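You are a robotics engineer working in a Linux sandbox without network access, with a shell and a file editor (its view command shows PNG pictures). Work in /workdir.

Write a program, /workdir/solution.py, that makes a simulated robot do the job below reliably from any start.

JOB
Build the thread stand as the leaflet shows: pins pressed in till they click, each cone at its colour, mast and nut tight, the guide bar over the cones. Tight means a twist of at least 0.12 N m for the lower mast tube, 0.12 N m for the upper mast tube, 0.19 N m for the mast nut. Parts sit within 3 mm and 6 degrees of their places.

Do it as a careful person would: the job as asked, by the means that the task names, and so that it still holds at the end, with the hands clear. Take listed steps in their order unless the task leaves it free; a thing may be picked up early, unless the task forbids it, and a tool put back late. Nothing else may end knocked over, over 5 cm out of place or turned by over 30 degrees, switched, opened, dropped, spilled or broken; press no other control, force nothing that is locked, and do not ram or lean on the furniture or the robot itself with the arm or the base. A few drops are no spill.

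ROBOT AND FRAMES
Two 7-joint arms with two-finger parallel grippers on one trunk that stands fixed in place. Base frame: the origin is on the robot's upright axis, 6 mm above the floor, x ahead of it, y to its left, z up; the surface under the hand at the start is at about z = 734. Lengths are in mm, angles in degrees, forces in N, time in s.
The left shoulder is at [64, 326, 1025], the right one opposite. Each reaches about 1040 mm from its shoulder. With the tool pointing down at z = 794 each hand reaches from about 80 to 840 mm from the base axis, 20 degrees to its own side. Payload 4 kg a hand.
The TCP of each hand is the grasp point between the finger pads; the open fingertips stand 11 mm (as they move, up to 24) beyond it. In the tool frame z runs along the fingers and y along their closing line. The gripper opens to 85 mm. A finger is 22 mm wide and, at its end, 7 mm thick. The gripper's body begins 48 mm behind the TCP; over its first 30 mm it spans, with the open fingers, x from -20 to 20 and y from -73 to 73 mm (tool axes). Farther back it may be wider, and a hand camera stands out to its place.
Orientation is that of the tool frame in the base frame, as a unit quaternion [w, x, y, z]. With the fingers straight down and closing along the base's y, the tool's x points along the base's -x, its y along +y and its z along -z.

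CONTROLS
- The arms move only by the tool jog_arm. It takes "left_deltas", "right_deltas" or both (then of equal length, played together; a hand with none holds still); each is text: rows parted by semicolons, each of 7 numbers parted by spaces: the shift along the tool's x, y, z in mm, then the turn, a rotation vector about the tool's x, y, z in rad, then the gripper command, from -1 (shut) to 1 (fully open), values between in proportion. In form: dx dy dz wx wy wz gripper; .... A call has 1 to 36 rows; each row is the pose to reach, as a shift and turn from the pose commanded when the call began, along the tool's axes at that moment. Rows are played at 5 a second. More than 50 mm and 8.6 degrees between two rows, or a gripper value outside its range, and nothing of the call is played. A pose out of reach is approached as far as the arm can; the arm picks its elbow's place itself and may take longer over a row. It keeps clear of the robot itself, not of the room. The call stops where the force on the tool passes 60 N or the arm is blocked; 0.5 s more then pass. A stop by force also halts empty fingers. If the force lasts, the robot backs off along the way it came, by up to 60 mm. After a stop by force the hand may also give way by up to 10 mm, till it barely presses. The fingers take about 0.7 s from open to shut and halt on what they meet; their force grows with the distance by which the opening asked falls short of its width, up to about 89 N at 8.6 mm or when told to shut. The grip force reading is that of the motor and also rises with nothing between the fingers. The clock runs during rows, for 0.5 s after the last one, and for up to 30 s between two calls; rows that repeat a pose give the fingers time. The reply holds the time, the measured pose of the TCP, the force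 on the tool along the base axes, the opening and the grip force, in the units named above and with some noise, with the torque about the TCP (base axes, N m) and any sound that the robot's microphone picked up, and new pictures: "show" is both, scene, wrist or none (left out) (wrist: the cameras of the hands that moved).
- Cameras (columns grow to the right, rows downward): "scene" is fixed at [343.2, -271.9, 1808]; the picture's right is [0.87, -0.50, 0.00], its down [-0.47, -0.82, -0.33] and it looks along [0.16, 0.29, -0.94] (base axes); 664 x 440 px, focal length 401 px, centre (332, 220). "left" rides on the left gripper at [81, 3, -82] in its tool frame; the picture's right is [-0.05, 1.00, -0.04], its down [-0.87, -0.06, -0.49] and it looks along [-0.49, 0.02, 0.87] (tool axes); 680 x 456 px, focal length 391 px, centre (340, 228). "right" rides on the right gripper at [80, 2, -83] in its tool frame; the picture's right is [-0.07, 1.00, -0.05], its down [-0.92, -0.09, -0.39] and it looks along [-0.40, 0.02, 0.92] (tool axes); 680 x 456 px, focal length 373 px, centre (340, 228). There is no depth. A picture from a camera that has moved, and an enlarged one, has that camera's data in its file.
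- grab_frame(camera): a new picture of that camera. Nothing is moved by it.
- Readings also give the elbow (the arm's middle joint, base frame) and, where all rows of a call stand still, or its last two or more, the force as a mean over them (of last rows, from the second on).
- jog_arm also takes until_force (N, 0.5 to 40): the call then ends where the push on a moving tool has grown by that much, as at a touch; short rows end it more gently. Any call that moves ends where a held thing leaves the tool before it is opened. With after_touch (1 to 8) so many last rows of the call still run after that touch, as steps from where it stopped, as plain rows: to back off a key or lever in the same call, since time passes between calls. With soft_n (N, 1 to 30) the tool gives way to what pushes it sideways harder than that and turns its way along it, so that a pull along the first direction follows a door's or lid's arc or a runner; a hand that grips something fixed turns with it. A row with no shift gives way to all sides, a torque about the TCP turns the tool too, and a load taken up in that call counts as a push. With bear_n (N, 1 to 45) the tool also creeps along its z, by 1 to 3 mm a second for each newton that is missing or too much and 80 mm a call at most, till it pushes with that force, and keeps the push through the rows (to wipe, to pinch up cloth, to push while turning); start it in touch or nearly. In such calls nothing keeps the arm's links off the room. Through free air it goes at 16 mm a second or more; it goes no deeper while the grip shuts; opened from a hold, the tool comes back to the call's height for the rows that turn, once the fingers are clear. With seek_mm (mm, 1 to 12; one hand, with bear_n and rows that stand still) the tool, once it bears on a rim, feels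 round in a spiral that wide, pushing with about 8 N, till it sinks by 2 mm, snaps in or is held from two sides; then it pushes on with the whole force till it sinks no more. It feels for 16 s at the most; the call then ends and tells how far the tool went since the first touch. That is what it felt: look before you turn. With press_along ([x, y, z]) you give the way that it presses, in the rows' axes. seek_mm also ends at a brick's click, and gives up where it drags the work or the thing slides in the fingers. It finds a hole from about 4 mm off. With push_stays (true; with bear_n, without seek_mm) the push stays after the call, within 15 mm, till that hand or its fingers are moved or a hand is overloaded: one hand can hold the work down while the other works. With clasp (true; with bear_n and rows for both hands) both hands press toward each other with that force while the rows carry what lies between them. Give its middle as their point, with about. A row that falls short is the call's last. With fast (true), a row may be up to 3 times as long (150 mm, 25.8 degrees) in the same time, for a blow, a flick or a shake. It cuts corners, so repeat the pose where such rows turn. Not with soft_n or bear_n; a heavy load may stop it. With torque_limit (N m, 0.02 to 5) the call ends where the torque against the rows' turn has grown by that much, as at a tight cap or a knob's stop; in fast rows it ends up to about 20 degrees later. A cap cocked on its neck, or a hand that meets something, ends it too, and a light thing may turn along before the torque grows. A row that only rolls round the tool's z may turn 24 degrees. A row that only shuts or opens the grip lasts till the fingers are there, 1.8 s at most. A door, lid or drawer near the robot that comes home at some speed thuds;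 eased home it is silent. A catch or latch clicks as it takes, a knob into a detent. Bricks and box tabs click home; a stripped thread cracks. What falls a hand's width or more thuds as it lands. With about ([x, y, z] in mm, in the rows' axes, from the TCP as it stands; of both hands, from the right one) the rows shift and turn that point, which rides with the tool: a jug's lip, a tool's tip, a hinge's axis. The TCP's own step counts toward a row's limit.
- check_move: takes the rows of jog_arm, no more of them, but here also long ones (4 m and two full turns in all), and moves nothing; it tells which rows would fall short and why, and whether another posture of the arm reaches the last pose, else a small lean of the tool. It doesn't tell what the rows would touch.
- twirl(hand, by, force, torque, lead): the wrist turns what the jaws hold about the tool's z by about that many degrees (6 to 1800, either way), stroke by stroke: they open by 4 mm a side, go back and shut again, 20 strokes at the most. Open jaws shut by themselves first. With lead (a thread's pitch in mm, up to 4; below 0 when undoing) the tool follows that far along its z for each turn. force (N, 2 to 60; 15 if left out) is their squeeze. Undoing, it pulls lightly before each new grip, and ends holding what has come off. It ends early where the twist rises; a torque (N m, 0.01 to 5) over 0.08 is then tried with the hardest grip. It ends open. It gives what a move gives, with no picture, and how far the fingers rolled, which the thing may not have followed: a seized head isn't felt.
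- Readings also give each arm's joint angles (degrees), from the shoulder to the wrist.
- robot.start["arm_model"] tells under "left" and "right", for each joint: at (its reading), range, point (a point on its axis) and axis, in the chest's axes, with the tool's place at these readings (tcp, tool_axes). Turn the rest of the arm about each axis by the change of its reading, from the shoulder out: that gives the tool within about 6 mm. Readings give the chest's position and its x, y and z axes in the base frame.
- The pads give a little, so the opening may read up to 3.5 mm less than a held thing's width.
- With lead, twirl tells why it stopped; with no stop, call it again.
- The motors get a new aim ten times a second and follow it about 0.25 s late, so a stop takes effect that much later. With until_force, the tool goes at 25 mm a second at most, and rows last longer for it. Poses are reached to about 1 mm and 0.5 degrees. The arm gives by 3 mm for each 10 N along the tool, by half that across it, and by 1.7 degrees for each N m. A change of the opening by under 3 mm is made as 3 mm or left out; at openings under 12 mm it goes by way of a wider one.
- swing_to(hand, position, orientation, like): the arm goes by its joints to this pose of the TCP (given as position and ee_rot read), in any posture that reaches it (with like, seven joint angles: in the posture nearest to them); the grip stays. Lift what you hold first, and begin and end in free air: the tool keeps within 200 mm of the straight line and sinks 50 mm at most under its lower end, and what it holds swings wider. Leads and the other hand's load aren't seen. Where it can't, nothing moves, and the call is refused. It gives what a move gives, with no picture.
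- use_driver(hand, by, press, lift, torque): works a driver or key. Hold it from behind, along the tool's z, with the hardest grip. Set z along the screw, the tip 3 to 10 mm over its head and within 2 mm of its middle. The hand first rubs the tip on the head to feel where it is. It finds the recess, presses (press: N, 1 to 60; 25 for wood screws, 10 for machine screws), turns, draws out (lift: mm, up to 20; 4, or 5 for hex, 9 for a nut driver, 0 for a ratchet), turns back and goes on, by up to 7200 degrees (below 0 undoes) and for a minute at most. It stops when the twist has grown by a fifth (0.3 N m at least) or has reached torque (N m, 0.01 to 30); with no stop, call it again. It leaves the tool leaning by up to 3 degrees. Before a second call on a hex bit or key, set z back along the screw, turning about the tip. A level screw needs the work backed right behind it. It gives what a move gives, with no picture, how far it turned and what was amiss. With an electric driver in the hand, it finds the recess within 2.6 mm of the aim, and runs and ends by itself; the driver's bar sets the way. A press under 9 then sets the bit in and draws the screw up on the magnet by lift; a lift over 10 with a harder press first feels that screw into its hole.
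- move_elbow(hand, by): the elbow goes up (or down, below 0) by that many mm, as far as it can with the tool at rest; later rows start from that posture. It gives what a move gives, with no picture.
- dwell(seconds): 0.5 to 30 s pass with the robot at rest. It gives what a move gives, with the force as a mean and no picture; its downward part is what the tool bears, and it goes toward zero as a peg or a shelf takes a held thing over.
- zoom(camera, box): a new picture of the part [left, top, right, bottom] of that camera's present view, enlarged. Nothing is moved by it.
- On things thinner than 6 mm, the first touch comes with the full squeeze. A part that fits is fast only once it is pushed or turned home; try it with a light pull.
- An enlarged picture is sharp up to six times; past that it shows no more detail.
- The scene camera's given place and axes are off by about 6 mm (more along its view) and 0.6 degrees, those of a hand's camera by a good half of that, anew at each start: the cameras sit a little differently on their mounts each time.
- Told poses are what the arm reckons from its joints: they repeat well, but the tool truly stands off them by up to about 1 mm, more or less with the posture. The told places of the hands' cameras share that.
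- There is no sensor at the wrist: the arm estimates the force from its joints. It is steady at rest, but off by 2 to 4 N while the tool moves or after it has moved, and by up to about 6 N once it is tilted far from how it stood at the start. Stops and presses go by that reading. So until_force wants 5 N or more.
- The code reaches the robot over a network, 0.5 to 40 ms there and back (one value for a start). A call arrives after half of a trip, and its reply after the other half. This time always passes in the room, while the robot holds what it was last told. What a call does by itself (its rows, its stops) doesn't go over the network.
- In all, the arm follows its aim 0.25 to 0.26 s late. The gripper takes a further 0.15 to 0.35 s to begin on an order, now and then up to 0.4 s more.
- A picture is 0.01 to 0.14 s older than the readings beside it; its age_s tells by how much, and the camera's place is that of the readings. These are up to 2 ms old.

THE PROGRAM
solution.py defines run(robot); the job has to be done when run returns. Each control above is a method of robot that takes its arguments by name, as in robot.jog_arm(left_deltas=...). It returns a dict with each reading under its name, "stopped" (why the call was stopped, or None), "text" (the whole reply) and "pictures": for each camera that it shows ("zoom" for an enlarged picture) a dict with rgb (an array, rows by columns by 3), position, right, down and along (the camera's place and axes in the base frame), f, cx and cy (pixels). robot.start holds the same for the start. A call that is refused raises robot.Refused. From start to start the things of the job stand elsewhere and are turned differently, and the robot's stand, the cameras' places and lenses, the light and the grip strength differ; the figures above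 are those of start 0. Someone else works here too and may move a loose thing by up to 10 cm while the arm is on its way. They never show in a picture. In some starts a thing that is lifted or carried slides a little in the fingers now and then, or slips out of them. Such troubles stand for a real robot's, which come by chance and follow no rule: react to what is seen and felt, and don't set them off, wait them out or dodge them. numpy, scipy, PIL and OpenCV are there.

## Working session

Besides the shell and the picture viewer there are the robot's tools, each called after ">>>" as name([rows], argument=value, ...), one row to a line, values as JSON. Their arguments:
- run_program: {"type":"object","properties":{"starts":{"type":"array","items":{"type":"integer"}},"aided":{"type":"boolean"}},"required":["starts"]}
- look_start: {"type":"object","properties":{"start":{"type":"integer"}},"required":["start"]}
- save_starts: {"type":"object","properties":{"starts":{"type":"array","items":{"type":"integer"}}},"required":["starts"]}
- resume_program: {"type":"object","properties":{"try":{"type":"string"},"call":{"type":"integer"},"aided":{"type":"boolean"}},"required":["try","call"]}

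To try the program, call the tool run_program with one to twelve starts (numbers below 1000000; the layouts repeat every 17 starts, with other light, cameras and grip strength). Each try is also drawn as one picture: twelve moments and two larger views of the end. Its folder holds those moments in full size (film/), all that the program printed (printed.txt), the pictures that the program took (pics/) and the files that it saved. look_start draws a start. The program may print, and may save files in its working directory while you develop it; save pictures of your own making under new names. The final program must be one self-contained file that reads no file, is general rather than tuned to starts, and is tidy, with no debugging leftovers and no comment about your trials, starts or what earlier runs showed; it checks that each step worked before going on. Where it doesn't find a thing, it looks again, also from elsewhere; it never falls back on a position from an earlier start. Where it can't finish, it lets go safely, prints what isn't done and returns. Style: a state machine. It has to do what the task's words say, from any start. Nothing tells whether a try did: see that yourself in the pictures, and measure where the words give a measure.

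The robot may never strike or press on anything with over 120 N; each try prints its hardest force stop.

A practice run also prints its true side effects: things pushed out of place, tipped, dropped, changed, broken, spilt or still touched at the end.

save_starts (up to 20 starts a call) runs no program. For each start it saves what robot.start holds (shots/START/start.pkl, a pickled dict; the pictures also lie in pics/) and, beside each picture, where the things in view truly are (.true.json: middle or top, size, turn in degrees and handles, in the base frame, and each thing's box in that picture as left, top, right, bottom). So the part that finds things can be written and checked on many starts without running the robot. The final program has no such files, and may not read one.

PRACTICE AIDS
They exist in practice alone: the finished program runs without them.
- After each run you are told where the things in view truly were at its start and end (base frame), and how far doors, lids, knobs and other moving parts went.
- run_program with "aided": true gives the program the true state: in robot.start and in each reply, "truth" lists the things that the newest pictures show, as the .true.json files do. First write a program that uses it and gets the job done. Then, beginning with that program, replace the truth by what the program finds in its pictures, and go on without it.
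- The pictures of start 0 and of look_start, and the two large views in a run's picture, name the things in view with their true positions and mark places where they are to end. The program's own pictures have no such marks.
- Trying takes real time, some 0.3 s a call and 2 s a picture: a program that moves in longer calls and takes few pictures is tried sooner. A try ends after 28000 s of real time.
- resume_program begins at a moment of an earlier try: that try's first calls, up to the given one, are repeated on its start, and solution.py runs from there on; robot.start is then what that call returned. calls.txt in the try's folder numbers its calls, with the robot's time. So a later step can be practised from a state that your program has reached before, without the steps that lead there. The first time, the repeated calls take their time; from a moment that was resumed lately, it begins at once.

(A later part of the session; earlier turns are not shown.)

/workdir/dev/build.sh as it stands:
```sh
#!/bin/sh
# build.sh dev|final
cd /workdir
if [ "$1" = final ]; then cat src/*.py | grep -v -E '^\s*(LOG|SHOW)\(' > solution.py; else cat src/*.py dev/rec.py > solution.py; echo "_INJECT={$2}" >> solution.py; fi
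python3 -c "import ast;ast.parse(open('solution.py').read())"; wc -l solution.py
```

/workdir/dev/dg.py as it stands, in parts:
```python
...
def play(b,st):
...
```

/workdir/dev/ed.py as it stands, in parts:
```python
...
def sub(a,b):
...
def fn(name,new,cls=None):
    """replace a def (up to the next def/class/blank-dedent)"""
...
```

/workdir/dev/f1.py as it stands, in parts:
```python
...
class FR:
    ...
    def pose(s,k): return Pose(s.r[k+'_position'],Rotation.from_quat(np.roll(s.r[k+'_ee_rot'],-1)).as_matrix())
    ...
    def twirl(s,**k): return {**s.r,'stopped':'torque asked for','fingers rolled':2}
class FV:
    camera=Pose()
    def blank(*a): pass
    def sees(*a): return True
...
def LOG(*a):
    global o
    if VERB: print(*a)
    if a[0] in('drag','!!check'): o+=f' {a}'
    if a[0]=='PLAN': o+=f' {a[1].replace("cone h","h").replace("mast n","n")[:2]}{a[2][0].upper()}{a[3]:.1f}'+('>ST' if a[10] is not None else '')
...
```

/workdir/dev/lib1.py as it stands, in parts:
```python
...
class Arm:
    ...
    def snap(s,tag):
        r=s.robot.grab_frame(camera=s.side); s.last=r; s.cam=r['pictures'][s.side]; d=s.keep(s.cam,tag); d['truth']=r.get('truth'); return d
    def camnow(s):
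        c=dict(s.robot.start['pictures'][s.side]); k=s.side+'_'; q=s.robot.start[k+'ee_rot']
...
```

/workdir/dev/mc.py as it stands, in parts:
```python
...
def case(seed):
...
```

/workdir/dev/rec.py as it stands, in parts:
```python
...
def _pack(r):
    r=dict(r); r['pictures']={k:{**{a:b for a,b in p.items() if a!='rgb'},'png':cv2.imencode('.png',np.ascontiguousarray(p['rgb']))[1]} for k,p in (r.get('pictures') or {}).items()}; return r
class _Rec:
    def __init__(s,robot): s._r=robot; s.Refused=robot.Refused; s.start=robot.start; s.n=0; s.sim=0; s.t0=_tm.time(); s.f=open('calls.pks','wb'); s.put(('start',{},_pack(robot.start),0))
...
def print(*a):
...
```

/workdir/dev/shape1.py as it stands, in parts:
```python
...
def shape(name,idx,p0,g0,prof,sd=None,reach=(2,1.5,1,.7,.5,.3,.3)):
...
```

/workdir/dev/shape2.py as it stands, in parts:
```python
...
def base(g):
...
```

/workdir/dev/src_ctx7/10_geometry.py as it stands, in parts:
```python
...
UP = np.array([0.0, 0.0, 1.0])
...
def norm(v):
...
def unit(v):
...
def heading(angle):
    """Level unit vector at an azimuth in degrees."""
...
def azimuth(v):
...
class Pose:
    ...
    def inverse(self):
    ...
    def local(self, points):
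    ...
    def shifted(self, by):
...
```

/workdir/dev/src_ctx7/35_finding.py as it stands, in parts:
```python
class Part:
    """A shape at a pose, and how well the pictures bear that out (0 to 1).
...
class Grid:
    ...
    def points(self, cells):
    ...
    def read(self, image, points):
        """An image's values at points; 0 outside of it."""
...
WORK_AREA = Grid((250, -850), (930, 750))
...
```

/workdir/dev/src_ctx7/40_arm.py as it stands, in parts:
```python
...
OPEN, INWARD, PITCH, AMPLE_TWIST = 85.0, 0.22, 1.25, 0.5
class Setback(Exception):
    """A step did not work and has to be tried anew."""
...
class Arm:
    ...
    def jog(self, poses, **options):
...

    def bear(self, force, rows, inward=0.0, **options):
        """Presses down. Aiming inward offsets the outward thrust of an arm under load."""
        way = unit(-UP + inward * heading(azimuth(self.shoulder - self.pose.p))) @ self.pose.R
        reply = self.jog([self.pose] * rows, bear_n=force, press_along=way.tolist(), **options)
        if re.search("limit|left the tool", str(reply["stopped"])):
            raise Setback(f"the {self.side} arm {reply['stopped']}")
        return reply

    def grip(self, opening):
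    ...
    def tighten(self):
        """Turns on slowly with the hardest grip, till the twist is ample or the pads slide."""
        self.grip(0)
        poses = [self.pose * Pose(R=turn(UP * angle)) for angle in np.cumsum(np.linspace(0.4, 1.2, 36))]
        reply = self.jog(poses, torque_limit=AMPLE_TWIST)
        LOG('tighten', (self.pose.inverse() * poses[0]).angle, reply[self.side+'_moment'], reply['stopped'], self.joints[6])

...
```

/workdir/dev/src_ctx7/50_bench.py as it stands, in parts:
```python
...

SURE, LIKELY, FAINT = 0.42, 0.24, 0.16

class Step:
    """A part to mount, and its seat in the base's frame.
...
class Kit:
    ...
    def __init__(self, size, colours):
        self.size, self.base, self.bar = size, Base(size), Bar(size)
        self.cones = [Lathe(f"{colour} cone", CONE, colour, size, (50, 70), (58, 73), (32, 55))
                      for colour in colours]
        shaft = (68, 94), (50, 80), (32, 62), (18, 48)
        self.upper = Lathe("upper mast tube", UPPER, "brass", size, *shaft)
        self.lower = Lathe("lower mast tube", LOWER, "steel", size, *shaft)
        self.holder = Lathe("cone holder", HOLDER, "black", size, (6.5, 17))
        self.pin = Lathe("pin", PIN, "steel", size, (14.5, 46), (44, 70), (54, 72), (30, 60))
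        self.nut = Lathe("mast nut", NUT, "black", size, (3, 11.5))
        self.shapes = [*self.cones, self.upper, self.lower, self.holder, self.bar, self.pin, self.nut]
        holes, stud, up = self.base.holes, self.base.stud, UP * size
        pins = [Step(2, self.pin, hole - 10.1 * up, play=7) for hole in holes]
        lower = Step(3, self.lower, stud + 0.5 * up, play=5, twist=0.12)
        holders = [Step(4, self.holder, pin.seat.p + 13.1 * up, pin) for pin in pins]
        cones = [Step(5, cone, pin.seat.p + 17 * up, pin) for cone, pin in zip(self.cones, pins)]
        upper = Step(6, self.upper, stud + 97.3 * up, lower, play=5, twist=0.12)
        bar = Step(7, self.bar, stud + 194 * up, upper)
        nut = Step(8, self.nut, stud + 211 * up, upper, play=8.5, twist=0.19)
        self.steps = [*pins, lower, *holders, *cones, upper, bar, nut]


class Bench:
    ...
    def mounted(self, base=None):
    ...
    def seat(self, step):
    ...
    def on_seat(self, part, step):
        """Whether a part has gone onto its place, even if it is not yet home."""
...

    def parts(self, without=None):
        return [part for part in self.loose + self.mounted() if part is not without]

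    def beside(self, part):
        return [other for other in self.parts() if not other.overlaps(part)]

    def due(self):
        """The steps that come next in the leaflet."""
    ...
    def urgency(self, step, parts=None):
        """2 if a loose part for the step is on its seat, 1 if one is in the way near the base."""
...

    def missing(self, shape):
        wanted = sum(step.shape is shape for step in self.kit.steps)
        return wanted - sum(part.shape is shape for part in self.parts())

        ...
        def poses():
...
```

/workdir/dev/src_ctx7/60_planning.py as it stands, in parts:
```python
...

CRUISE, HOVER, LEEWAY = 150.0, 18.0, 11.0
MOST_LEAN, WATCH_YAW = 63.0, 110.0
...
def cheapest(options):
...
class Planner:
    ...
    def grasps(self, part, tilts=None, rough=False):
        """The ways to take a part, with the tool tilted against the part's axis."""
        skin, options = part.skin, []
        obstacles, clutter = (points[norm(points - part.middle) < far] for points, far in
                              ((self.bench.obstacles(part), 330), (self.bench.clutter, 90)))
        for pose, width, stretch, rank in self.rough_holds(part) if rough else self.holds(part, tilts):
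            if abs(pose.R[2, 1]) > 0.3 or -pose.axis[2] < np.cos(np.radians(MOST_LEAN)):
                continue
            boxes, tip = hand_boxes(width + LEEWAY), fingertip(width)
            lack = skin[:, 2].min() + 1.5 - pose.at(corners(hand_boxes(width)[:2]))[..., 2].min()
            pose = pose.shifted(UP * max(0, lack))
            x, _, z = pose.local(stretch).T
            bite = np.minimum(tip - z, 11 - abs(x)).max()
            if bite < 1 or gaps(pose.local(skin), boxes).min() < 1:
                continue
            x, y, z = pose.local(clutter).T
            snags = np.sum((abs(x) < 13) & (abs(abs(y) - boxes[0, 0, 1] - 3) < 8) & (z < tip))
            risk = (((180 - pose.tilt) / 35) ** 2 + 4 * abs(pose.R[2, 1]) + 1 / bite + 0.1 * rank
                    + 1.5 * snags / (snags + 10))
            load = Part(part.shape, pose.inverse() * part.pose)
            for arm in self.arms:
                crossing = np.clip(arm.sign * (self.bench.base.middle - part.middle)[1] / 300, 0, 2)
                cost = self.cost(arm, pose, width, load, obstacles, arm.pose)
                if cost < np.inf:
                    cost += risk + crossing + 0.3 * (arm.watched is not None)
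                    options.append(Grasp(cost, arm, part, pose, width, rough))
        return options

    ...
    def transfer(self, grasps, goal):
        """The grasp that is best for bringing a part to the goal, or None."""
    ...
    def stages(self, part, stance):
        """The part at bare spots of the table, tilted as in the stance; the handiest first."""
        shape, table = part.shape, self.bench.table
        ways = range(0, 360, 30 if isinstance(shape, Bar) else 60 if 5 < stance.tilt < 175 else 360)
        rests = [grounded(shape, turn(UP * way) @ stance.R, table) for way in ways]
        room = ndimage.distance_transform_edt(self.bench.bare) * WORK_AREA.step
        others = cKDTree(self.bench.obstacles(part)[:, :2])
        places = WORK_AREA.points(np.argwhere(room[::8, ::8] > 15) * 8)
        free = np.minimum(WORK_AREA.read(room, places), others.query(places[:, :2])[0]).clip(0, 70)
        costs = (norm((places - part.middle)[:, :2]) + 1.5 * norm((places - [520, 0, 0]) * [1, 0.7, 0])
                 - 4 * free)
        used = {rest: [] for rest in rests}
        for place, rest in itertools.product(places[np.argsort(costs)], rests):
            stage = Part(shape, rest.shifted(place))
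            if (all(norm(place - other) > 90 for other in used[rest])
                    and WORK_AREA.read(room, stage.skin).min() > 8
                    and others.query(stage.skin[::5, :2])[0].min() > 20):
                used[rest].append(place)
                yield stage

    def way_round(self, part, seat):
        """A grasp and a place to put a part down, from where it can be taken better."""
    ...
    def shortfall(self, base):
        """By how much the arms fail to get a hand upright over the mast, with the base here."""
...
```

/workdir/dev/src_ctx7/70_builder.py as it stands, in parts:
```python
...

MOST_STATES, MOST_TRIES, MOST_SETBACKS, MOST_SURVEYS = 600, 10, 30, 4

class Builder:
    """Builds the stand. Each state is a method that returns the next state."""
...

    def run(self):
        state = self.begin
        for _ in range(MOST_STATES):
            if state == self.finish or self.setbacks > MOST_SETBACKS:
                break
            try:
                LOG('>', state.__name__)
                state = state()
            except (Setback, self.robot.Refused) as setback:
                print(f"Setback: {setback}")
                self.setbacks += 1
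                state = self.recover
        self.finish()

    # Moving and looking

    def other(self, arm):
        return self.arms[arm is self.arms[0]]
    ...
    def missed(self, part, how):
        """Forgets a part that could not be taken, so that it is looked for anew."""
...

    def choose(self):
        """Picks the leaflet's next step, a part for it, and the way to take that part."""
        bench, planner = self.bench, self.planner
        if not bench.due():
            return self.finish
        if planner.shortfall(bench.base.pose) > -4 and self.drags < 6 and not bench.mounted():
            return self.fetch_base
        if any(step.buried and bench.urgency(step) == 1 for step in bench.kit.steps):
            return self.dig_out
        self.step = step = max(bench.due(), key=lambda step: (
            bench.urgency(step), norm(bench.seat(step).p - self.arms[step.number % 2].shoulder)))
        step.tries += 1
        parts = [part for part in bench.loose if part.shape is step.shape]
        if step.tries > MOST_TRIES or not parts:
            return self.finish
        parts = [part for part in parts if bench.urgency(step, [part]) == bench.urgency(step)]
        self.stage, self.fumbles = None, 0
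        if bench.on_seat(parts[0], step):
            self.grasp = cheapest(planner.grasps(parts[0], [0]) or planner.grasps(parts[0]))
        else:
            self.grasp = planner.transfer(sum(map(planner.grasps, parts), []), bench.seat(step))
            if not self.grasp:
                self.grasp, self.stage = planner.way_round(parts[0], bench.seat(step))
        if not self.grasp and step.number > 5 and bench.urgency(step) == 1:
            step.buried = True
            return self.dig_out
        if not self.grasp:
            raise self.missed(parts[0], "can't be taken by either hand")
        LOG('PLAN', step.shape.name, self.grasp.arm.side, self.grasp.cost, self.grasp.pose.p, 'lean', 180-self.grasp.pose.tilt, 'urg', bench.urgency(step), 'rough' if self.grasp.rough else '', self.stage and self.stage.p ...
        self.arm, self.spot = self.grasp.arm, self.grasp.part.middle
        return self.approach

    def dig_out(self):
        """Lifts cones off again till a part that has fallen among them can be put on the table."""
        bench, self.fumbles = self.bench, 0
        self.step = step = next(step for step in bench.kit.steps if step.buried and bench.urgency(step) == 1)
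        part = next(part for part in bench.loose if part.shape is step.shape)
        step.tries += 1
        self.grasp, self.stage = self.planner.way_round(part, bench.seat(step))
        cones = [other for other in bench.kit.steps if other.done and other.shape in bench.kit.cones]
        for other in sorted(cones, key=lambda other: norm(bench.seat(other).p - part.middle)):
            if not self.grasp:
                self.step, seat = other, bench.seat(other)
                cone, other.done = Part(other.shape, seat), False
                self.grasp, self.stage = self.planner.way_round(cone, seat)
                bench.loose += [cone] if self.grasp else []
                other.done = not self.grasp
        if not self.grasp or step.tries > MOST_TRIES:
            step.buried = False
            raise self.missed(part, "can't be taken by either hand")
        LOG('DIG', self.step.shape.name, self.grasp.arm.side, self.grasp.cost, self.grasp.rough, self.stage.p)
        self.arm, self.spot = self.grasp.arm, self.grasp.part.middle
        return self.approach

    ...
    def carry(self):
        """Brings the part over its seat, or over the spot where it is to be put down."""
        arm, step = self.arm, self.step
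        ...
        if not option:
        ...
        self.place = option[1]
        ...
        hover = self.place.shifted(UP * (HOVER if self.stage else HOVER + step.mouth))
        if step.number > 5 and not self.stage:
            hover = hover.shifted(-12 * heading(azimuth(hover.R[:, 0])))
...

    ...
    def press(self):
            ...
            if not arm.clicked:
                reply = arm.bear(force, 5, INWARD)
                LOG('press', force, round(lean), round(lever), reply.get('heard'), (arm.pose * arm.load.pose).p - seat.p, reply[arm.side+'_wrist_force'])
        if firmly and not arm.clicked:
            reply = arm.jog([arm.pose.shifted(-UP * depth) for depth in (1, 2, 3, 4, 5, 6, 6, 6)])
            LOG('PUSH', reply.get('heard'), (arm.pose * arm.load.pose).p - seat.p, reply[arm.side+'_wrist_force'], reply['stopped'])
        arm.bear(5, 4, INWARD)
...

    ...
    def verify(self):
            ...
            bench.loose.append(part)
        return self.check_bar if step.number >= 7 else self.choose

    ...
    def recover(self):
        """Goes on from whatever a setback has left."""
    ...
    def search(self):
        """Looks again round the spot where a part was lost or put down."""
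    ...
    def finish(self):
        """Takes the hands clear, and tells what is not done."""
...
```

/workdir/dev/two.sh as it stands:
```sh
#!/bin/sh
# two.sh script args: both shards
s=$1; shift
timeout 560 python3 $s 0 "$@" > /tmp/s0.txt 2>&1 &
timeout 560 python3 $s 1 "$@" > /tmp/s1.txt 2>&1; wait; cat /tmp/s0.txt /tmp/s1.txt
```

```bash
cd /workdir; cat > /tmp/e.py <<'E'
exec(open('dev/ed.py').read())
fn('parts','''
    def parts(self, without=None):
        return [part for part in self.loose + self.mounted()
                if without is None or norm(part.middle - without.middle) > 0.1]
''','Bench')
sub('''    def missing(self, shape):
''','''    def buried(self):
        """The step whose part lies out of reach among the cones, or None."""
        return next((step for step in self.kit.steps if step.buried and self.urgency(step) == 1), None)

    def missing(self, shape):
''')
fn('choose','''
    def choose(self):
        """Picks the leaflet's next step, a part for it, and the way to take that part."""
        bench, planner = self.bench, self.planner
        if not bench.due():
            return self.finish
        if planner.shortfall(bench.base.pose) > -4 and self.drags < MOST_DRAGS and not bench.mounted():
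            return self.fetch_base
        if bench.buried():
            return self.dig_out
        self.step = step = max(bench.due(), key=lambda step: (
            bench.urgency(step), norm(bench.seat(step).p - self.arms[step.number % 2].shoulder)))
        step.tries += 1
        parts = [part for part in bench.loose if part.shape is step.shape]
        if step.tries > MOST_TRIES or not parts:
            return self.finish
        parts = [part for part in parts if bench.urgency(step, [part]) == bench.urgency(step)]
        self.stage = None
        if bench.on_seat(parts[0], step):
            self.grasp = cheapest(planner.grasps(parts[0], [0]) or planner.grasps(parts[0]))
        else:
            self.grasp = planner.transfer(sum(map(planner.grasps, parts), []), bench.seat(step))
            if not self.grasp:
                self.grasp, self.stage = planner.way_round(parts[0], bench.seat(step))
        if self.grasp:
            return self.approach
        step.buried = step.number > CONES_STEP
        if bench.buried():
            return self.dig_out
        raise self.missed(parts[0], "can't be taken by either hand")
''','Builder')
fn('dig_out','''
    def dig_out(self):
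        """Puts a part that has fallen among the cones on the table, or else the nearest cone."""
        bench, step = self.bench, self.bench.buried()
        part = next(part for part in bench.loose if part.shape is step.shape)
        cones = [cone for cone in bench.kit.steps if cone.done and cone.number == CONES_STEP]
        cones.sort(key=lambda cone: norm(bench.seat(cone).p - part.middle))
        step.tries += 1
        for other in [step, *cones] if step.tries <= MOST_TRIES else ():
            thing = part if other is step else Part(other.shape, bench.seat(other))
            self.grasp, self.stage = self.planner.way_round(thing, bench.seat(other))
            if self.grasp:
                bench.loose += [thing] if other.done else []
                self.step, other.done = other, False
                return self.approach
        step.buried = False
        raise self.missed(part, "can't be taken by either hand")
''','Builder')
sub('''        load = Part(part.shape, pose.inverse() * part.pose)
        arm.opening = min(width + LEEWAY, OPEN)
''','''        LOG('PLAN', part.shape.name, arm.side, self.grasp.cost, pose.p, 'lean', 180-pose.tilt, 'urg', self.bench.urgency(self.step), 'rough' if self.grasp.rough else '', self.stage and self.stage.p)
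        self.arm, self.spot, self.fumbles = arm, part.middle, 0
        load = Part(part.shape, pose.inverse() * part.pose)
        arm.opening = min(width + LEEWAY, OPEN)
''')
sub('MOST_STATES, MOST_TRIES, MOST_SETBACKS, MOST_SURVEYS = 600, 10, 30, 4','MOST_STATES, MOST_SETBACKS = 600, 30\nMOST_TRIES, MOST_SURVEYS, MOST_DRAGS = 10, 4, 6')
sub('SURE, LIKELY, FAINT = 0.42, 0.24, 0.16','# Scores from which a part counts as seen.\nSURE, LIKELY, FAINT = 0.42, 0.24, 0.16\nCONES_STEP, BAR_STEP = 5, 7')
sub('if step.number > 5 and not self.stage:','if step.number > CONES_STEP and not self.stage:')
sub('if step.number >= 7 else','if step.number >= BAR_STEP else')
sub('Step(5, cone,','Step(CONES_STEP, cone,')
sub('Step(7, self.bar,','Step(BAR_STEP, self.bar,')
sub('''                reply = arm.bear(force, 5, INWARD)
                LOG('press', force, round(lean), round(lever), reply.get('heard'), (arm.pose * arm.load.pose).p - seat.p, reply[arm.side+'_wrist_force'])''','''                arm.bear(force, 5, INWARD)
                LOG('press', force, round(lean), round(lever), arm.clicked, (arm.pose * arm.load.pose).p - seat.p, _R.last[arm.side+'_wrist_force'])''')
sub('''            reply = arm.jog([arm.pose.shifted(-UP * depth) for depth in (1, 2, 3, 4, 5, 6, 6, 6)])
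            LOG('PUSH', reply.get('heard'), (arm.pose * arm.load.pose).p - seat.p, reply[arm.side+'_wrist_force'], reply['stopped'])''','''            arm.jog([arm.pose.shifted(-UP * depth) for depth in (1, 2, 3, 4, 5, 6, 6, 6)])
            LOG('PUSH', arm.clicked, _R.last[arm.side+'_wrist_force'], _R.last['stopped'])''')
sub('''        reply = self.jog(poses, torque_limit=AMPLE_TWIST)
        LOG('tighten', (self.pose.inverse() * poses[0]).angle, reply[self.side+'_moment'], reply['stopped'], self.joints[6])''','''        self.jog(poses, torque_limit=AMPLE_TWIST)
        LOG('tighten', (self.pose.inverse() * poses[0]).angle, _R.last[self.side+'_moment'], _R.last['stopped'], self.joints[6])''')
fn('bear','''
    def bear(self, force, rows, inward=0.0, **options):
        """Presses down. Aiming inward offsets the outward thrust of an arm under load."""
        way = unit(-UP + inward * heading(azimuth(self.shoulder - self.pose.p))) @ self.pose.R
        stopped = self.jog([self.pose] * rows, bear_n=force, press_along=way.tolist(), **options)["stopped"]
        if re.search("limit|left the tool", str(stopped)):
            raise Setback(f"the {self.side} arm {stopped}")
''','Arm')
fn('run','''
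    def run(self):
        """Goes from state to state. Whatever goes wrong in one leads to the state recover."""
        state = self.begin
        for _ in range(MOST_STATES):
            if state == self.finish or self.setbacks > MOST_SETBACKS:
                break
            try:
                LOG('>', state.__name__)
                state = state()
            except Exception as setback:
                LOG('!!BUG', __import__('traceback').format_exc()) if not isinstance(setback, Setback) else 0
                print(f"Setback: {setback}")
                self.setbacks += 1
                state = self.recover
        self.finish()
''','Builder')
s=open('dev/rec.py').read().replace("            pass\n            return r","            s.last=r\n            return r"); open('dev/rec.py','w').write(s)
s=open('dev/f1.py').read().replace("class FV:","class _R: last=collections.defaultdict(int)\nclass FV:").replace("if a[0] in('drag','!!check')","if a[0] in('drag','!!check','!!BUG')"); open('dev/f1.py','w').write(s)
E
python3 /tmp/e.py; grep -n "\.bear(" src/*.py | cut -c1-120; (timeout 300 python3 dev/f1.py 0 30 30 | cut -c1-300) & timeout 500 python3 dev/dg.py 1; wait
```

```text
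src/70_builder.py:412:            arm.bear(12, 4)
src/70_builder.py:415:            arm.bear(10, 3, seek_mm=2.5)
src/70_builder.py:440:                arm.bear(force, 5, INWARD)
src/70_builder.py:445:        arm.bear(5, 4, INWARD)
025_153_0790  guide ba~6/15>8 guide ba2/10 8s
The thread stand is built.
30: piL1.3 piL0.8 piL0.7 piL0.7 loR1.4 loL0.4 hoL0.2 hoL0.2 hoL0.3 hoL0.2 blR3.2>ST blL0.4 grR0.8 yeR0.1 reR0.6 upR1.4 upL0.4 guL0.7 nuL1.8 nuL0.1 sim 545s real 37s
118  DIG red cone4/45>0 DIG blue con3/45>0 FAIL the mast nut can't be taken by either hand 83s
174  DIG red cone3/45>0 DIG blue con3/45>0 FAIL the mast nut can't be taken by either hand 88s
```

```bash
cd /workdir; head -20 dev/p1.py; cat > dev/dg3.py <<'E'
src=open('dev/dg.py').read().split("for f in [")[0]
exec(src)
if sys.argv[1]=='1':
    import glob
    for f in sorted(glob.glob('dev/src_ctx7/*.py'))[-1:]: exec(open(f).read())
seed=174
s,A,B,P,st,part,on=case(seed); print(s,B.base.pose.local(part.middle),part.pose.tilt); b=Builder(A[0].robot); b.arms,b.bench,b.planner=A,B,P; print(seed,play(b,st),flush=True)
E
dev/two.sh dev/dg3.py
```

```text
exec(open('/workdir/dev/data.py').read())
def bench(s):
    L=pickle.load(open(SETS[s],'rb')); rb=Fake(); rb.start=unpack(L[0][2]); A=[Arm(rb,k) for k in('left','right')]
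    d=pickle.load(open(f'/workdir/dev/bench{s}.pkl','rb')); B=Bench(); B.kit=K=Kit(d['base'][2],COLOURS); B.base=Part(K.base,Pose(*d['base'][:2]))
    B.loose=[Part([x for x in K.shapes if x.name==n][0],Pose(p,R)) for n,p,R in d['loose']]; B.bare=ndimage.binary_closing(d['bare'],iterations=3); B.leaflet=d['leaflet']
    for q in B.loose:
        if q.pose.tilt<3 and q.shape is not K.bar: q.pose=Pose(q.middle-q.shape.middle)
    return A,B,Planner(B,A)
if __name__=='__main__' and 'p1' in sys.argv[0]:
  sel=[int(a) for a in sys.argv[2:]] or [s for s in sorted(SETS) if s not in(2,18)]
  for s in sel[int(sys.argv[1])::2]:
    A,B,P=bench(s); o=f'{s}:'; t=time.time()
    if s in(27,28): B.base.pose=B.base.pose.shifted([-50,20,0])
    while any(not x.done for x in B.kit.steps):
        st=min((x for x in B.kit.steps if not x.done),key=lambda x:(x.number,-norm((B.base.pose*x.seat).p-A[x.number==5].shoulder)))
        goal=B.base.pose*st.seat; parts=[q for q in B.loose if q.shape is st.shape]
        g=P.transfer(P.all_grasps(parts),goal); direct=bool(g)
        if not g:
            try: g,goal=P.way_round(parts[0],goal)
            except Setback: o+=f' {st.shape.name} FAIL'; st.done=True; B.loose.remove(parts[0]); continue
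23 [-66.62  14.05  13.46] 90.00000000000001
174  DIG red cone3/45>0 DIG blue con3/45>0 FAIL the mast nut can't be taken by either hand 95s
23 [-66.62  14.05  13.46] 90.00000000000001
174  DIG red cone3/45>0 DIG mast nut~7/30>90 red cone3/45 mast nut0/0>90 mast nut3/10>0 mast nut0/0 59s
```

```bash
cd /workdir; cat > dev/dg3.py <<'E'
src=open('dev/dg.py').read().split("for f in [")[0]
exec(src)
if sys.argv[1]=='1':
    import glob
    for f in sorted(glob.glob('dev/src_ctx7/*.py'))[-1:]: exec(open(f).read())
seed=174
s,A,B,P,st,part,on=case(seed); b=Builder(A[0].robot); b.arms,b.bench,b.planner=A,B,P
b.choose()(); print(b.grasp.part.shape.name,B.base.pose.local(b.stage.p)); b.grasp.part.pose=b.stage
print([(p.shape.name,B.base.pose.local(p.middle).round()) for p in B.loose], [x.shape.name for x in B.kit.steps if not x.done])
g=P.grasps(part,rough=True); print(len(g),len(P.grasps(part)), P.way_round(part,B.seat(st)))
E
dev/two.sh dev/dg3.py
```

```text
red cone [-101.99   97.3   -17.52]
[('mast nut', array([-67.,  14.,  13.])), ('red cone', array([-102.,   97.,   26.]))] ['red cone', 'mast nut']
0 0 (None, None)
red cone [ -3.76 121.62 -17.59]
[('mast nut', array([-67.,  14.,  13.])), ('red cone', array([ -4., 122.,  26.]))] ['red cone', 'mast nut']
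8 0 (Grasp(cost=np.float64(6.5752638054279915), arm=<__main__.Arm object at 0x7ff5cdd33890>, part=<__main__.Part object at 0x7ff5ccfd8f50>, pose=<__main__.Pose object at 0x7ff5ccf018b0>, width=np.float64(28.167602225633754), rough=True), <__main__.Pose object at 0x7ff5ccfc2db0>)
```

```bash
cd /workdir; cat > /tmp/e.py <<'E'
exec(open('dev/ed.py').read())
sub('''        places = WORK_AREA.points(np.argwhere(room[::8, ::8] > 15) * 8)
''','''        places = WORK_AREA.points(np.argwhere(room[::8, ::8] > 15) * 8)
        if self.bench.buried():
            places = places[norm((places - part.middle)[:, :2]) > ELBOW_ROOM]
''')
sub('CRUISE, HOVER, LEEWAY = 150.0, 18.0, 11.0','CRUISE, HOVER, LEEWAY, ELBOW_ROOM = 150.0, 18.0, 11.0, 170.0')
E
python3 /tmp/e.py; dev/two.sh dev/dg.py; dev/build.sh dev; python3 -c "print([(s,s%17) for s in range(187,222)])"
```

```text
025_156_0837  guide ba~2/15>72 guide ba2/5 6s
10  DIG red cone3/45>0 DIG blue con5/45>0 FAIL the mast nut can't be taken by either hand 97s
41  DIG green co~16/60>0 DIG blue con~5/45>0 DIG red cone3/45>0 DIG yellow c~6/45>0 FAIL the mast nut can't be taken by either hand 50s
025_153_0790  guide ba~6/15>8 guide ba2/10 7s
118  DIG red cone4/45>0 DIG blue con3/45>0 FAIL the mast nut can't be taken by either hand 77s
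174  DIG red cone3/45>0 DIG mast nut~7/30>90 red cone3/45 mast nut3/30>0 mast nut0/0 50s
2134 solution.py
[(187, 0), (188, 1), (189, 2), (190, 3), (191, 4), (192, 5), (193, 6), (194, 7), (195, 8), (196, 9), (197, 10), (198, 11), (199, 12), (200, 13), (201, 14), (202, 15), (203, 16), (204, 0), (205, 1), (206, 2), (207, 3), (208, 4), (209, 5), (210, 6), (211, 7), (212, 8), (213, 9), (214, 10), (215, 11), (216, 12), (217, 13), (218, 14), (219, 15), (220, 16), (221, 0)]
```

```bash
cd /workdir; cat > dev/dg3.py <<'E'
src=open('dev/dg.py').read().split("for f in [")[0]
exec(src)
if sys.argv[1]=='1':
    import glob
    for f in sorted(glob.glob('dev/src_ctx7/*.py'))[-2:]: exec(open(f).read())
seed=10
s,A,B,P,st,part,on=case(seed); b=Builder(A[0].robot); b.arms,b.bench,b.planner=A,B,P
print(s,B.base.pose.local(part.middle),part.pose.tilt)
for k in range(3):
    try: b.choose()()
    except Setback as e: print(e); break
    print(b.grasp.part.shape.name,b.grasp.rough,B.base.pose.local(b.stage.p)); b.grasp.part.pose=b.stage
    g=P.grasps(part,rough=True); print(len(g),len(P.grasps(part)), [(c.shape.name,len(P.grasps(c)),len(P.grasps(c,rough=True))) for c in B.mounted() if c.shape in B.kit.cones])
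E
dev/two.sh dev/dg3.py
```

```text
30 [-54.5   13.31  12.72] 90.0
red cone False [-108.72  163.54  -16.94]
0 0 [('yellow cone', 0, 0), ('green cone', 0, 0), ('blue cone', 2, 8)]
blue cone False [ 70.17 164.46 -16.66]
0 0 [('yellow cone', 0, 0), ('green cone', 0, 0)]
the mast nut can't be taken by either hand
30 [-54.5   13.31  12.72] 90.0
red cone False [-171.9   -72.92  -17.23]
9 0 [('yellow cone', 0, 0), ('green cone', 0, 0), ('blue cone', 2, 8)]
mast nut True [ 40.73 126.03  -3.95]
440 49 [('yellow cone', 0, 0), ('green cone', 0, 0), ('blue cone', 2, 8)]
Traceback (most recent call last):
  File "/workdir/dev/dg3.py", line 10, in <module>
    try: b.choose()()
         ~~~~~~~~~~^^
  File "<string>", line 296, in approach
  File "<string>", line 71, in go
  File "<string>", line 53, in post_watcher
  File "/workdir/src/40_arm.py", line 132, in can_follow
    return "every row is in reach" in self.robot.check_move(**self.deltas(some))["text"]
                                      ^^^^^^^^^^^^^^^^^^^^^
AttributeError: 'Fake' object has no attribute 'check_move'
```

```bash
cd /workdir; cat > /tmp/e.py <<'E'
exec(open('dev/ed.py').read())
sub('''        if self.bench.buried():
            places = places[norm((places - part.middle)[:, :2]) > ELBOW_ROOM]
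''','')
sub('''                 - 4 * free)
''','''                 - 4 * free)
        if self.bench.buried():
            costs += 5 * (ELBOW_ROOM - norm((places - self.bench.base.middle)[:, :2])).clip(0)
''')
sub('11.0, 170.0','11.0, 260.0')
E
python3 /tmp/e.py; dev/two.sh dev/dg.py; dev/build.sh dev
```

```text
025_156_0837  guide ba~2/15>72 guide ba2/5 6s
10  DIG red cone3/45>0 DIG blue con5/45>0 FAIL the mast nut can't be taken by either hand 91s
41  DIG green co~16/60>0 DIG blue con~5/45>0 DIG yellow c~10/60>0 DIG red cone3/45>0 FAIL the mast nut can't be taken by either hand 45s
025_153_0790  guide ba~6/15>8 guide ba2/10 8s
118  DIG red cone5/45>0 DIG blue con3/45>0 FAIL the mast nut can't be taken by either hand 71s
174  DIG red cone3/45>0 DIG mast nut~7/30>90 red cone3/45 mast nut3/20>0 mast nut0/0 44s
2134 solution.py
```

```bash
cd /workdir; sed -i 's/for k in range(3)/for k in range(1)/' dev/dg3.py; echo "print(B.base.pose.p,azimuth(B.base.pose.R[:,0]),b.stage.p); cv2.imwrite('v/a.png',B.bare.astype(np.uint8)*255)" >> dev/dg3.py; timeout 200 python3 dev/dg3.py 0
```

```text
30 [-54.5   13.31  12.72] 90.0
red cone False [-108.53  127.76  -16.97]
0 0 [('yellow cone', 0, 0), ('green cone', 0, 0), ('blue cone', 2, 8)]
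[595.89  43.5  759.55] 26.270319799571737 [442.   110.   742.64]
```

>>> run_program(starts=[199,210,202,204])

```text
start 199: the program ran to its end; ended at 875 s after 582 calls; force stops 0; side effects: none; picture: runs/026_start199/film.png
truly, at the start (base frame, mm): thread stand base middle [583.0, 157.0, 755.0], turned 175.0 degrees; cone holder middle [547.0, 576.0, 766.0], turned -138.0 degrees; red thread cone middle [683.0, -151.0, 793.0], turned -138.0 degrees; cone holder middle [494.0, 522.0, 766.0], turned -143.0 degrees; yellow thread cone middle [485.0, -151.0, 793.0], turned -41.0 degrees; cone holder middle [427.0, 316.0, 757.0], turned 124.0 degrees; green thread cone middle [656.0, -307.0, 784.0], turned -24.0 degrees; cone holder middle [526.0, 383.0, 766.0], turned 64.0 degrees; blue thread cone middle [511.0, -365.0, 763.0], turned -154.0 degrees; thread guide bar middle [648.0, 479.0, 757.0], turned 95.0 degrees; spool pin middle [540.0, 539.0, 790.0], turned 6.0 degrees; spool pin middle [545.0, 501.0, 790.0], turned 6.0 degrees; spool pin middle [549.0, 463.0, 790.0], turned -8.0 degrees; spool pin middle [531.0, 424.0, 788.0], turned 148.0 degrees; lower mast tube middle [672.0, -53.0, 803.0], turned -59.0 degrees; upper mast tube middle [574.0, -57.0, 811.0], turned -42.0 degrees
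truly, at the end (base frame, mm): thread stand base middle [590.0, 159.0, 755.0], turned 167.0 degrees; cone holder middle [546.0, 576.0, 766.0], turned -138.0 degrees; red thread cone middle [682.0, -160.0, 793.0], turned -139.0 degrees; cone holder middle [494.0, 522.0, 766.0], turned -143.0 degrees; yellow thread cone middle [484.0, -159.0, 793.0], turned -41.0 degrees; cone holder middle [427.0, 316.0, 757.0], turned 124.0 degrees; green thread cone middle [656.0, -316.0, 784.0], turned -25.0 degrees; cone holder middle [525.0, 383.0, 766.0], turned 64.0 degrees; blue thread cone middle [511.0, -365.0, 763.0], turned -154.0 degrees; thread guide bar middle [647.0, 479.0, 757.0], turned 95.0 degrees; spool pin middle [625.0, 168.0, 786.0], turned -37.0 degrees; spool pin middle [564.0, 182.0, 786.0], turned -37.0 degrees; spool pin middle [503.0, 197.0, 787.0], turned -51.0 degrees; spool pin middle [686.0, 154.0, 786.0], turned 112.0 degrees; lower mast tube middle [582.0, 125.0, 812.0], turned 147.0 degrees; upper mast tube middle [573.0, -66.0, 811.0], turned -43.0 degrees
[250] Setback: the base is not where it was
[290] Setback: the base is not where it was
[582] Not done: lower mast tube, cone holder, cone holder, cone holder, cone holder, red cone, yellow cone, green co

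start 210: the program ran to its end; ended at 1035 s after 415 calls; force stops 0; side effects: none; picture: runs/026_start210/film.png
truly, at the start (base frame, mm): thread stand base middle [547.0, -64.0, 752.0], turned 58.0 degrees; cone holder middle [471.0, 369.0, 763.0], turned -122.0 degrees; red thread cone middle [514.0, -375.0, 791.0], turned -60.0 degrees; cone holder middle [473.0, 275.0, 763.0], turned -52.0 degrees; yellow thread cone middle [546.0, -487.0, 791.0], turned -113.0 degrees; cone holder middle [457.0, 218.0, 763.0], turned -89.0 degrees; green thread cone middle [369.0, -388.0, 791.0], turned -26.0 degrees; cone holder middle [525.0, 153.0, 763.0], turned -132.0 degrees; blue thread cone middle [474.0, -477.0, 791.0], turned -43.0 degrees; thread guide bar middle [644.0, 248.0, 755.0], turned 31.0 degrees; spool pin middle [523.0, 315.0, 786.0], turned 117.0 degrees; spool pin middle [545.0, 279.0, 788.0], turned 134.0 degrees; spool pin middle [546.0, 239.0, 788.0], turned -69.0 degrees; spool pin middle [547.0, 199.0, 788.0], turned 112.0 degrees; lower mast tube middle [567.0, -284.0, 802.0], turned -152.0 degrees; upper mast tube middle [504.0, -293.0, 810.0], turned 12.0 degrees
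truly, at the end (base frame, mm): thread stand base middle [546.0, -65.0, 752.0], turned 58.0 degrees; red thread cone middle [508.0, -156.0, 807.0], turned -34.0 degrees; cone holder middle [544.0, -102.0, 775.0], turned 157.0 degrees; yellow thread cone middle [545.0, -101.0, 807.0], turned -5.0 degrees; cone holder middle [579.0, -46.0, 775.0], turned -12.0 degrees; green thread cone middle [579.0, -46.0, 807.0], turned 42.0 degrees; blue thread cone middle [613.0, 9.0, 807.0], turned 14.0 degrees; thread guide bar middle [538.0, -58.0, 963.0], turned 59.0 degrees; spool pin middle [544.0, -102.0, 784.0], turned 85.0 degrees; spool pin middle [579.0, -47.0, 784.0], turned 90.0 degrees; lower mast tube middle [516.0, -46.0, 811.0], turned 100.0 degrees; upper mast tube middle [516.0, -46.0, 918.0], turned -98.0 degrees; mast nut middle [516.0, -46.0, 978.0], turned -125.0 degrees; thread cone board middle [494.0, -382.0, 747.0], turned -97.0 degrees; spool pin board middle [561.0, 259.0, 749.0], turned -89.0 degrees
[370] Setback: the guide bar does not go onto its seat
[415] The thread stand is built.

start 202: the program ran to its end; ended at 1026 s after 459 calls; force stops 0; side effects: none; picture: runs/026_start202/film.png
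truly, at the start (base frame, mm): thread stand base middle [603.0, 19.0, 754.0], turned 60.0 degrees; cone holder middle [483.0, 441.0, 765.0], turned 150.0 degrees; red thread cone middle [451.0, -374.0, 793.0], turned -27.0 degrees; cone holder middle [480.0, 375.0, 765.0], turned -12.0 degrees; yellow thread cone middle [440.0, -257.0, 793.0], turned -94.0 degrees; cone holder middle [514.0, 250.0, 765.0], turned -154.0 degrees; green thread cone middle [595.0, -481.0, 784.0], turned -33.0 degrees; cone holder middle [451.0, 313.0, 765.0], turned -82.0 degrees; blue thread cone middle [586.0, -359.0, 793.0], turned 59.0 degrees; thread guide bar middle [616.0, 306.0, 756.0], turned 80.0 degrees; spool pin middle [559.0, 402.0, 790.0], turned -9.0 degrees; spool pin middle [573.0, 356.0, 788.0], turned -23.0 degrees; spool pin middle [547.0, 323.0, 790.0], turned 80.0 degrees; spool pin middle [541.0, 284.0, 790.0], turned -9.0 degrees; lower mast tube middle [522.0, -220.0, 804.0], turned 52.0 degrees; upper mast tube middle [611.0, -191.0, 812.0], turned 137.0 degrees
truly, at the end (base frame, mm): thread stand base middle [603.0, 19.0, 754.0], turned 60.0 degrees; red thread cone middle [571.0, -74.0, 809.0], turned 7.0 degrees; yellow thread cone middle [602.0, -18.0, 809.0], turned -33.0 degrees; green thread cone middle [635.0, 39.0, 809.0], turned 17.0 degrees; blue thread cone middle [668.0, 96.0, 809.0], turned 130.0 degrees; thread guide bar middle [594.0, 24.0, 965.0], turned 60.0 degrees; spool pin middle [570.0, -75.0, 786.0], turned -49.0 degrees; lower mast tube middle [572.0, 37.0, 813.0], turned -147.0 degrees; upper mast tube middle [572.0, 37.0, 921.0], turned -122.0 degrees; mast nut middle [572.0, 37.0, 981.0], turned -66.0 degrees; spool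 pin board middle [564.0, 341.0, 751.0], turned -99.0 degrees; small yellow t-shirt middle [757.0, -456.0, 751.0], its own corners (two of the hem, then the upper outer ends) [[736.0, -345.0, 754.0], [811.0, -350.0, 748.0], [825.0, -430.0, 749.0], [694.0, -423.0, 751.0]], the middle of its top edge [759.0, -345.0, 750.0], 27% lying open; thread cone board middle [509.0, -282.0, 749.0], turned -97.0 degrees
[225] Setback: the left arm stopped in row 8 (left hand): the held thing left the tool; the commanded pose is now th
[330] Setback: the red cone is not where it was
[357] Setback: the red cone is not on its seat
[459] The thread stand is built.

start 204: the program crashed; ended at 2223 s after 1500 calls; force stops 0; side effects: none; picture: runs/026_start204/film.png
truly, at the start (base frame, mm): thread stand base middle [641.0, 28.0, 747.0], turned 56.0 degrees; cone holder middle [540.0, 480.0, 757.0], turned 175.0 degrees; red thread cone middle [660.0, -273.0, 783.0], turned 80.0 degrees; cone holder middle [571.0, 401.0, 757.0], turned 55.0 degrees; yellow thread cone middle [524.0, -274.0, 783.0], turned -59.0 degrees; cone holder middle [537.0, 362.0, 757.0], turned -157.0 degrees; green thread cone middle [678.0, -394.0, 783.0], turned -44.0 degrees; cone holder middle [504.0, 239.0, 757.0], turned 77.0 degrees; blue thread cone middle [574.0, -456.0, 775.0], turned 177.0 degrees; thread guide bar middle [705.0, 352.0, 749.0], turned 39.0 degrees; spool pin middle [626.0, 401.0, 781.0], turned -10.0 degrees; spool pin middle [595.0, 360.0, 779.0], turned 69.0 degrees; spool pin middle [614.0, 327.0, 781.0], turned -10.0 degrees; spool pin middle [584.0, 309.0, 779.0], turned 170.0 degrees; lower mast tube middle [675.0, -195.0, 793.0], turned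 79.0 degrees; upper mast tube middle [627.0, -208.0, 801.0], turned -178.0 degrees
truly, at the end (base frame, mm): thread stand base middle [499.0, 4.0, 747.0], turned -73.0 degrees; cone holder middle [474.0, 28.0, 768.0], turned 40.0 degrees; red thread cone middle [455.0, 86.0, 798.0], turned -17.0 degrees; yellow thread cone middle [475.0, 28.0, 798.0], turned -110.0 degrees; green thread cone middle [492.0, -31.0, 798.0], turned -137.0 degrees; blue thread cone middle [511.0, -90.0, 798.0], turned 145.0 degrees; thread guide bar middle [509.0, 7.0, 944.0], turned -74.0 degrees; spool pin middle [474.0, 28.0, 777.0], turned -95.0 degrees; spool pin middle [456.0, 87.0, 777.0], turned -173.0 degrees; lower mast tube middle [531.0, 14.0, 802.0], turned -130.0 degrees; upper mast tube middle [531.0, 14.0, 902.0], turned 23.0 degrees; mast nut middle [531.0, 14.0, 958.0], turned 93.0 degrees; thread cone board middle [627.0, -269.0, 742.0], turned -88.0 degrees; spool pin board middle [630.0, 344.0, 744.0], turned -100.0 degrees; small yellow t-shirt middle [865.0, -416.0, 745.0], its own corners (two of the hem, then the upper outer ends) [[835.0, -308.0, 747.0], [910.0, -306.0, 742.0], [931.0, -384.0, 743.0], [799.0, -389.0, 745.0]], the middle of its top edge [857.0, -305.0, 743.0], 27% lying open
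[220] Setback: the cone holder is not where it was
[354] Setback: the right arm stopped in row 7 (right hand): the held thing left the tool; the commanded pose is now 
[509] Setback: the guide bar is caught
[615] Setback: the base is not found
[718] Setback: the base is not found
[1501] Setback: dev guard
[1502] Setback: dev guard
Traceback (most recent call last):
  File "solution.py", line 2133, in run
    _B=Builder(_R); _B.run()
                    ~~~~~~^^
  File "solution.py", line 1521, in run
    self.finish()
    ~~~~~~~~~~~^^
  File "solution.py", line 2045, in finish
    self.post_watcher(arm)
    ~~~~~~~~~~~~~~~~~^^^^^
  File "solution.py", line 1542, in post_watcher
    if stops and watcher.can_follow(watcher.course([watcher.pose, *stops])):
                 ~~~~~~~~~~~~~~~~~~^^^^^^^^^^^^^^^^^^^^^^^^^^^^^^^^^^^^^^^^
  File "solution.py", line 828, in can_follow
    return "every row is in reach" in self.robot.check_move(**self.deltas(some))["text"]
                                      ~~~~~~~~~~~~~~~~~~~~~^^^^^^^^^^^^^^^^^^^^^
  File "solution.py", line 2065, in call
    if s.n>1500 or t-s.t0>5700: raise RuntimeError('dev guard')
                                ^^^^^^^^^^^^^^^^^^^^^^^^^^^^^^^
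RuntimeError: dev guard
```

```bash
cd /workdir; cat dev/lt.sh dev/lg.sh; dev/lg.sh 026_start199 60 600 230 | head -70
```

```text
#!/bin/sh
# terse log
/workdir/dev/lg.sh $1 $2 $3 3000 | grep -v -E " support | anchor | base [01]| place | stands |seen 0\.[4-9]| down | height " | sed -E 's/(search \[[^]]*\] [0-9]).*TRUTH/\1 TRUTH/; s/(size [0-9.]+ table [0-9.]+).*/\1/; s/>(choose|approach|take|carry|align|insert|fasten|release|verify|recover|search) //g' | cut -c1-${4:-170}
#!/bin/sh
# lg.sh RUN from to [width]: log lines by call number
awk -v a=$2 -v b=$3 '{ if (match($0,/\[[0-9]+ [0-9]+\//)) { n=substr($0,RSTART+1,RLENGTH)+0; if (n>=a && n<=b) print } }' /workdir/runs/$1/log.txt | sed -E 's/([0-9]\.[0-9]{2})[0-9]+/\1/g; s/\.0([],])/\1/g; s/  +/ /g; s/\[([0-9]+) [0-9]+\/[0-9]+s\]/#\1/' | cut -c1-${4:-200}
>begin >survey #75 size 0.98 table 741.60 [582.8 157.3 758.6] 0.31 22 [('red cone', [684, -150, 792], 0.49, 0), ('yellow cone', [485, -150, 792], 0.56, 0), ('green cone', [657, -306, 783], 0.47, 0), ('upper mast tube', [574, -56, 
>inspect #89 INSPECT lower mast tube [671.4 -53.1 802.7] 0.42 -> 0.59 0.63 [ 0.2 0.5 -0. ] 0
#103 INSPECT pin [548.8 463.2 790.5] 0.39 -> 0.68 0.76 [ 0.1 0.1 -0.1] 0
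#115 INSPECT pin [531.1 424. 788.8] 0.38 -> 0.70 0.76 [ 0.1 -0.1 -0.2] 0
#127 INSPECT pin [540.6 538.6 790.6] 0.36 -> 0.67 0.75 [ 0.1 0.2 -0.3] 0
#127 INSPECT pin [930.3 604.9 747.4] 0.36 -> 0.00 0.00 [0. 0. 0.] 93
#127 INSPECT pin [920.7 580.5 756.1] 0.32 -> 0.00 0.00 [0. 0. 0.] 93
#139 INSPECT pin [544.8 500.9 790.6] 0.32 -> 0.67 0.75 [-0.2 0.3 0.1] 0
#147 INSPECT cone holder [821.2 0.9 767.5] 0.32 -> 0.47 0.36 [13.6 3.1 -3.9] 110
>choose >approach #147 PLAN pin left 1.11 [530. 422. 820.] lean 9.00 urg 0 None
#152 seen 0.61 0.35 0.38 [-0.3 -0.1 0. ]
>take #154 width 7.60 7.48 [-9.3 -0.1 68.6]
>lift >carry #154 place 0.05 [677.1 164.4 818. ] 9.31 (616.22, 55.16, 58.29)
>align #158 base 0.00 [582.8 157.3 758.6]
#158 anchor base 0.83 [-0. 0.5 -0.5]
#158 held 0.48 0.48 [ 0.4 0.2 -0.1] 0.30 off [-0.9 -0.6 26.9] 7.60
>insert #160 height [ 0.6 -0.3 5.8]
>fasten >press #161 press 22 10 69 True [ 0.8 -0.1 0.3] [-1, 1.2, 16.5]
>release >verify #167 base 0.77 [582.7 156.9 758.6]
#167 anchor base 0.82 [ 0.3 0.6 -0.4]
#167 VERIFY pin 0.51 [0.4 0.3 0.4] 0.19 0.09 True
>choose >approach #167 PLAN pin left 0.69 [540.7 538.8 820.3] lean 0.00 urg 0 None
#170 seen 0.63 0.45 0.36 [-0.2 0.3 -0. ]
>take #172 width 7.20 7.48 [-0.1 0.3 67. ]
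>lift >carry #172 place 0.00 [615.7 170.9 815.8] 0.51 (588.38, 56.55, 60.99)
>align #176 base 0.88 [582.7 156.9 758.6]
#176 anchor base 0.85 [ 0.6 1. -0.6]
#176 held 0.48 0.48 [-0.5 -0.4 -0.4] 0.80 off [-0.8 0.2 28.3] 7.20
>insert #178 height [-0. -0.3 5.1]
>fasten >press #179 press 22 1 67 True [-0. -0.4 0.6] [-3.5, 0.5, 21.4]
>release >verify #184 base 0.84 [582.9 156.9 758.6]
#184 anchor base 0.84 [ 0.4 0.8 -0.7]
#184 VERIFY pin 0.53 [ 0. -0.3 -0. ] 0.78 0.09 True
>choose >approach #184 PLAN pin left 0.69 [544.6 501.2 820.7] lean 0.00 urg 0 None
#187 seen 0.63 0.45 0.32 [ 0.1 0.1 -0. ]
>take #189 width 7.20 7.48 [-1.4 -0.7 67.5]
>lift >carry #189 place 0.00 [554.2 177.1 816.3] 0.58 (525.69, 47.65, 62.58)
>align #193 base 0.85 [583. 156.8 758.6]
#193 anchor base 0.87 [ 0.4 0.9 -0.7]
#193 held 0.39 0.39 [-0.2 0.5 -0. ] 0.74 off [-1.1 -0.7 28.6] 7.20
>insert #195 height [-0.2 0. 6. ]
>fasten >press #196 press 22 2 67 True [0.2 0.3 0.5] [-2.8, 1, 18.2]
>release >verify #201 base 0.80 [582.7 156.9 758.6]
#201 anchor base 0.87 [ 0.5 0.9 -0.8]
#201 VERIFY pin 0.57 [-0.1 -0.2 -0. ] 0.90 0.01 True
>choose >approach #201 PLAN pin left 0.69 [548.9 463.3 820.4] lean 0.00 urg 0 None
#204 seen 0.63 0.47 0.39 [-0.2 0.3 -0. ]
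>take #206 width 7.60 7.48 [-0.8 0.1 67.6]
>lift >carry #206 place 0.00 [490.5 183.1 816.4] 0.60 (465.56, 40.71, 64.62)
>align #210 base 0.86 [583.1 156.7 758.6]
#210 anchor base 0.84 [ 0.2 0.8 -0.6]
#210 held 0.47 0.47 [-0.7 -0.3 0.1] 0.62 off [-0.9 0.1 27.5] 7.60
>insert #212 height [ 0.1 -0.2 5.6]
>fasten >press #213 press 22 1 68 True [-0. -0.3 1.1] [-1, 1.1, 16.4]
>release >verify #218 base 0.88 [583.4 156.7 758.6]
#218 anchor base 0.84 [ 0. 0.9 -0.7]
#218 VERIFY pin 0.59 [-0.1 -0.2 0.6] 1.16 -0.05 True
>choose >approach #218 PLAN lower mast tube right 1.75 [667.4 -51.2 843.8] lean 18.00 urg 0 None
#223 seen 0.48 0.31 0.42 [ 0. -0.1 -0. ]
>take #225 width 12.40 12.40 [-24.6 -0.5 90.2]
>lift >carry #225 place 1.07 [575.7 121.3 852.4] 18.09 (622.11, 50.65, -50.44)
>align #229 base 0.87 [583. 156.7 758.6]
#229 anchor base 0.75 [ 0.6 -1.3 -0.2]
#229 held 0.61 0.61 [-0.4 -0.3 -0.9] 0.36 off [-0.3 1.4 28.7] 12.40
>insert #231 height [ 0.2 -0.2 3.4]
>fasten >release >verify #235 base 0.86 [582.9 155.8 758.6]
#235 anchor base 0.80 [ 0.7 -1.4 -0.3]
#235 VERIFY lower mast tube 0.63 [-0. 0.4 2.8] 0.34 -150.23 False
>choose >approach #235 PLAN lower mast tube left 0.51 [579.6 121.3 853. ] lean 0.06 urg 2 None
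#240 seen 0.46 0.41 0.63 [0.4 0.4 0. ]
```

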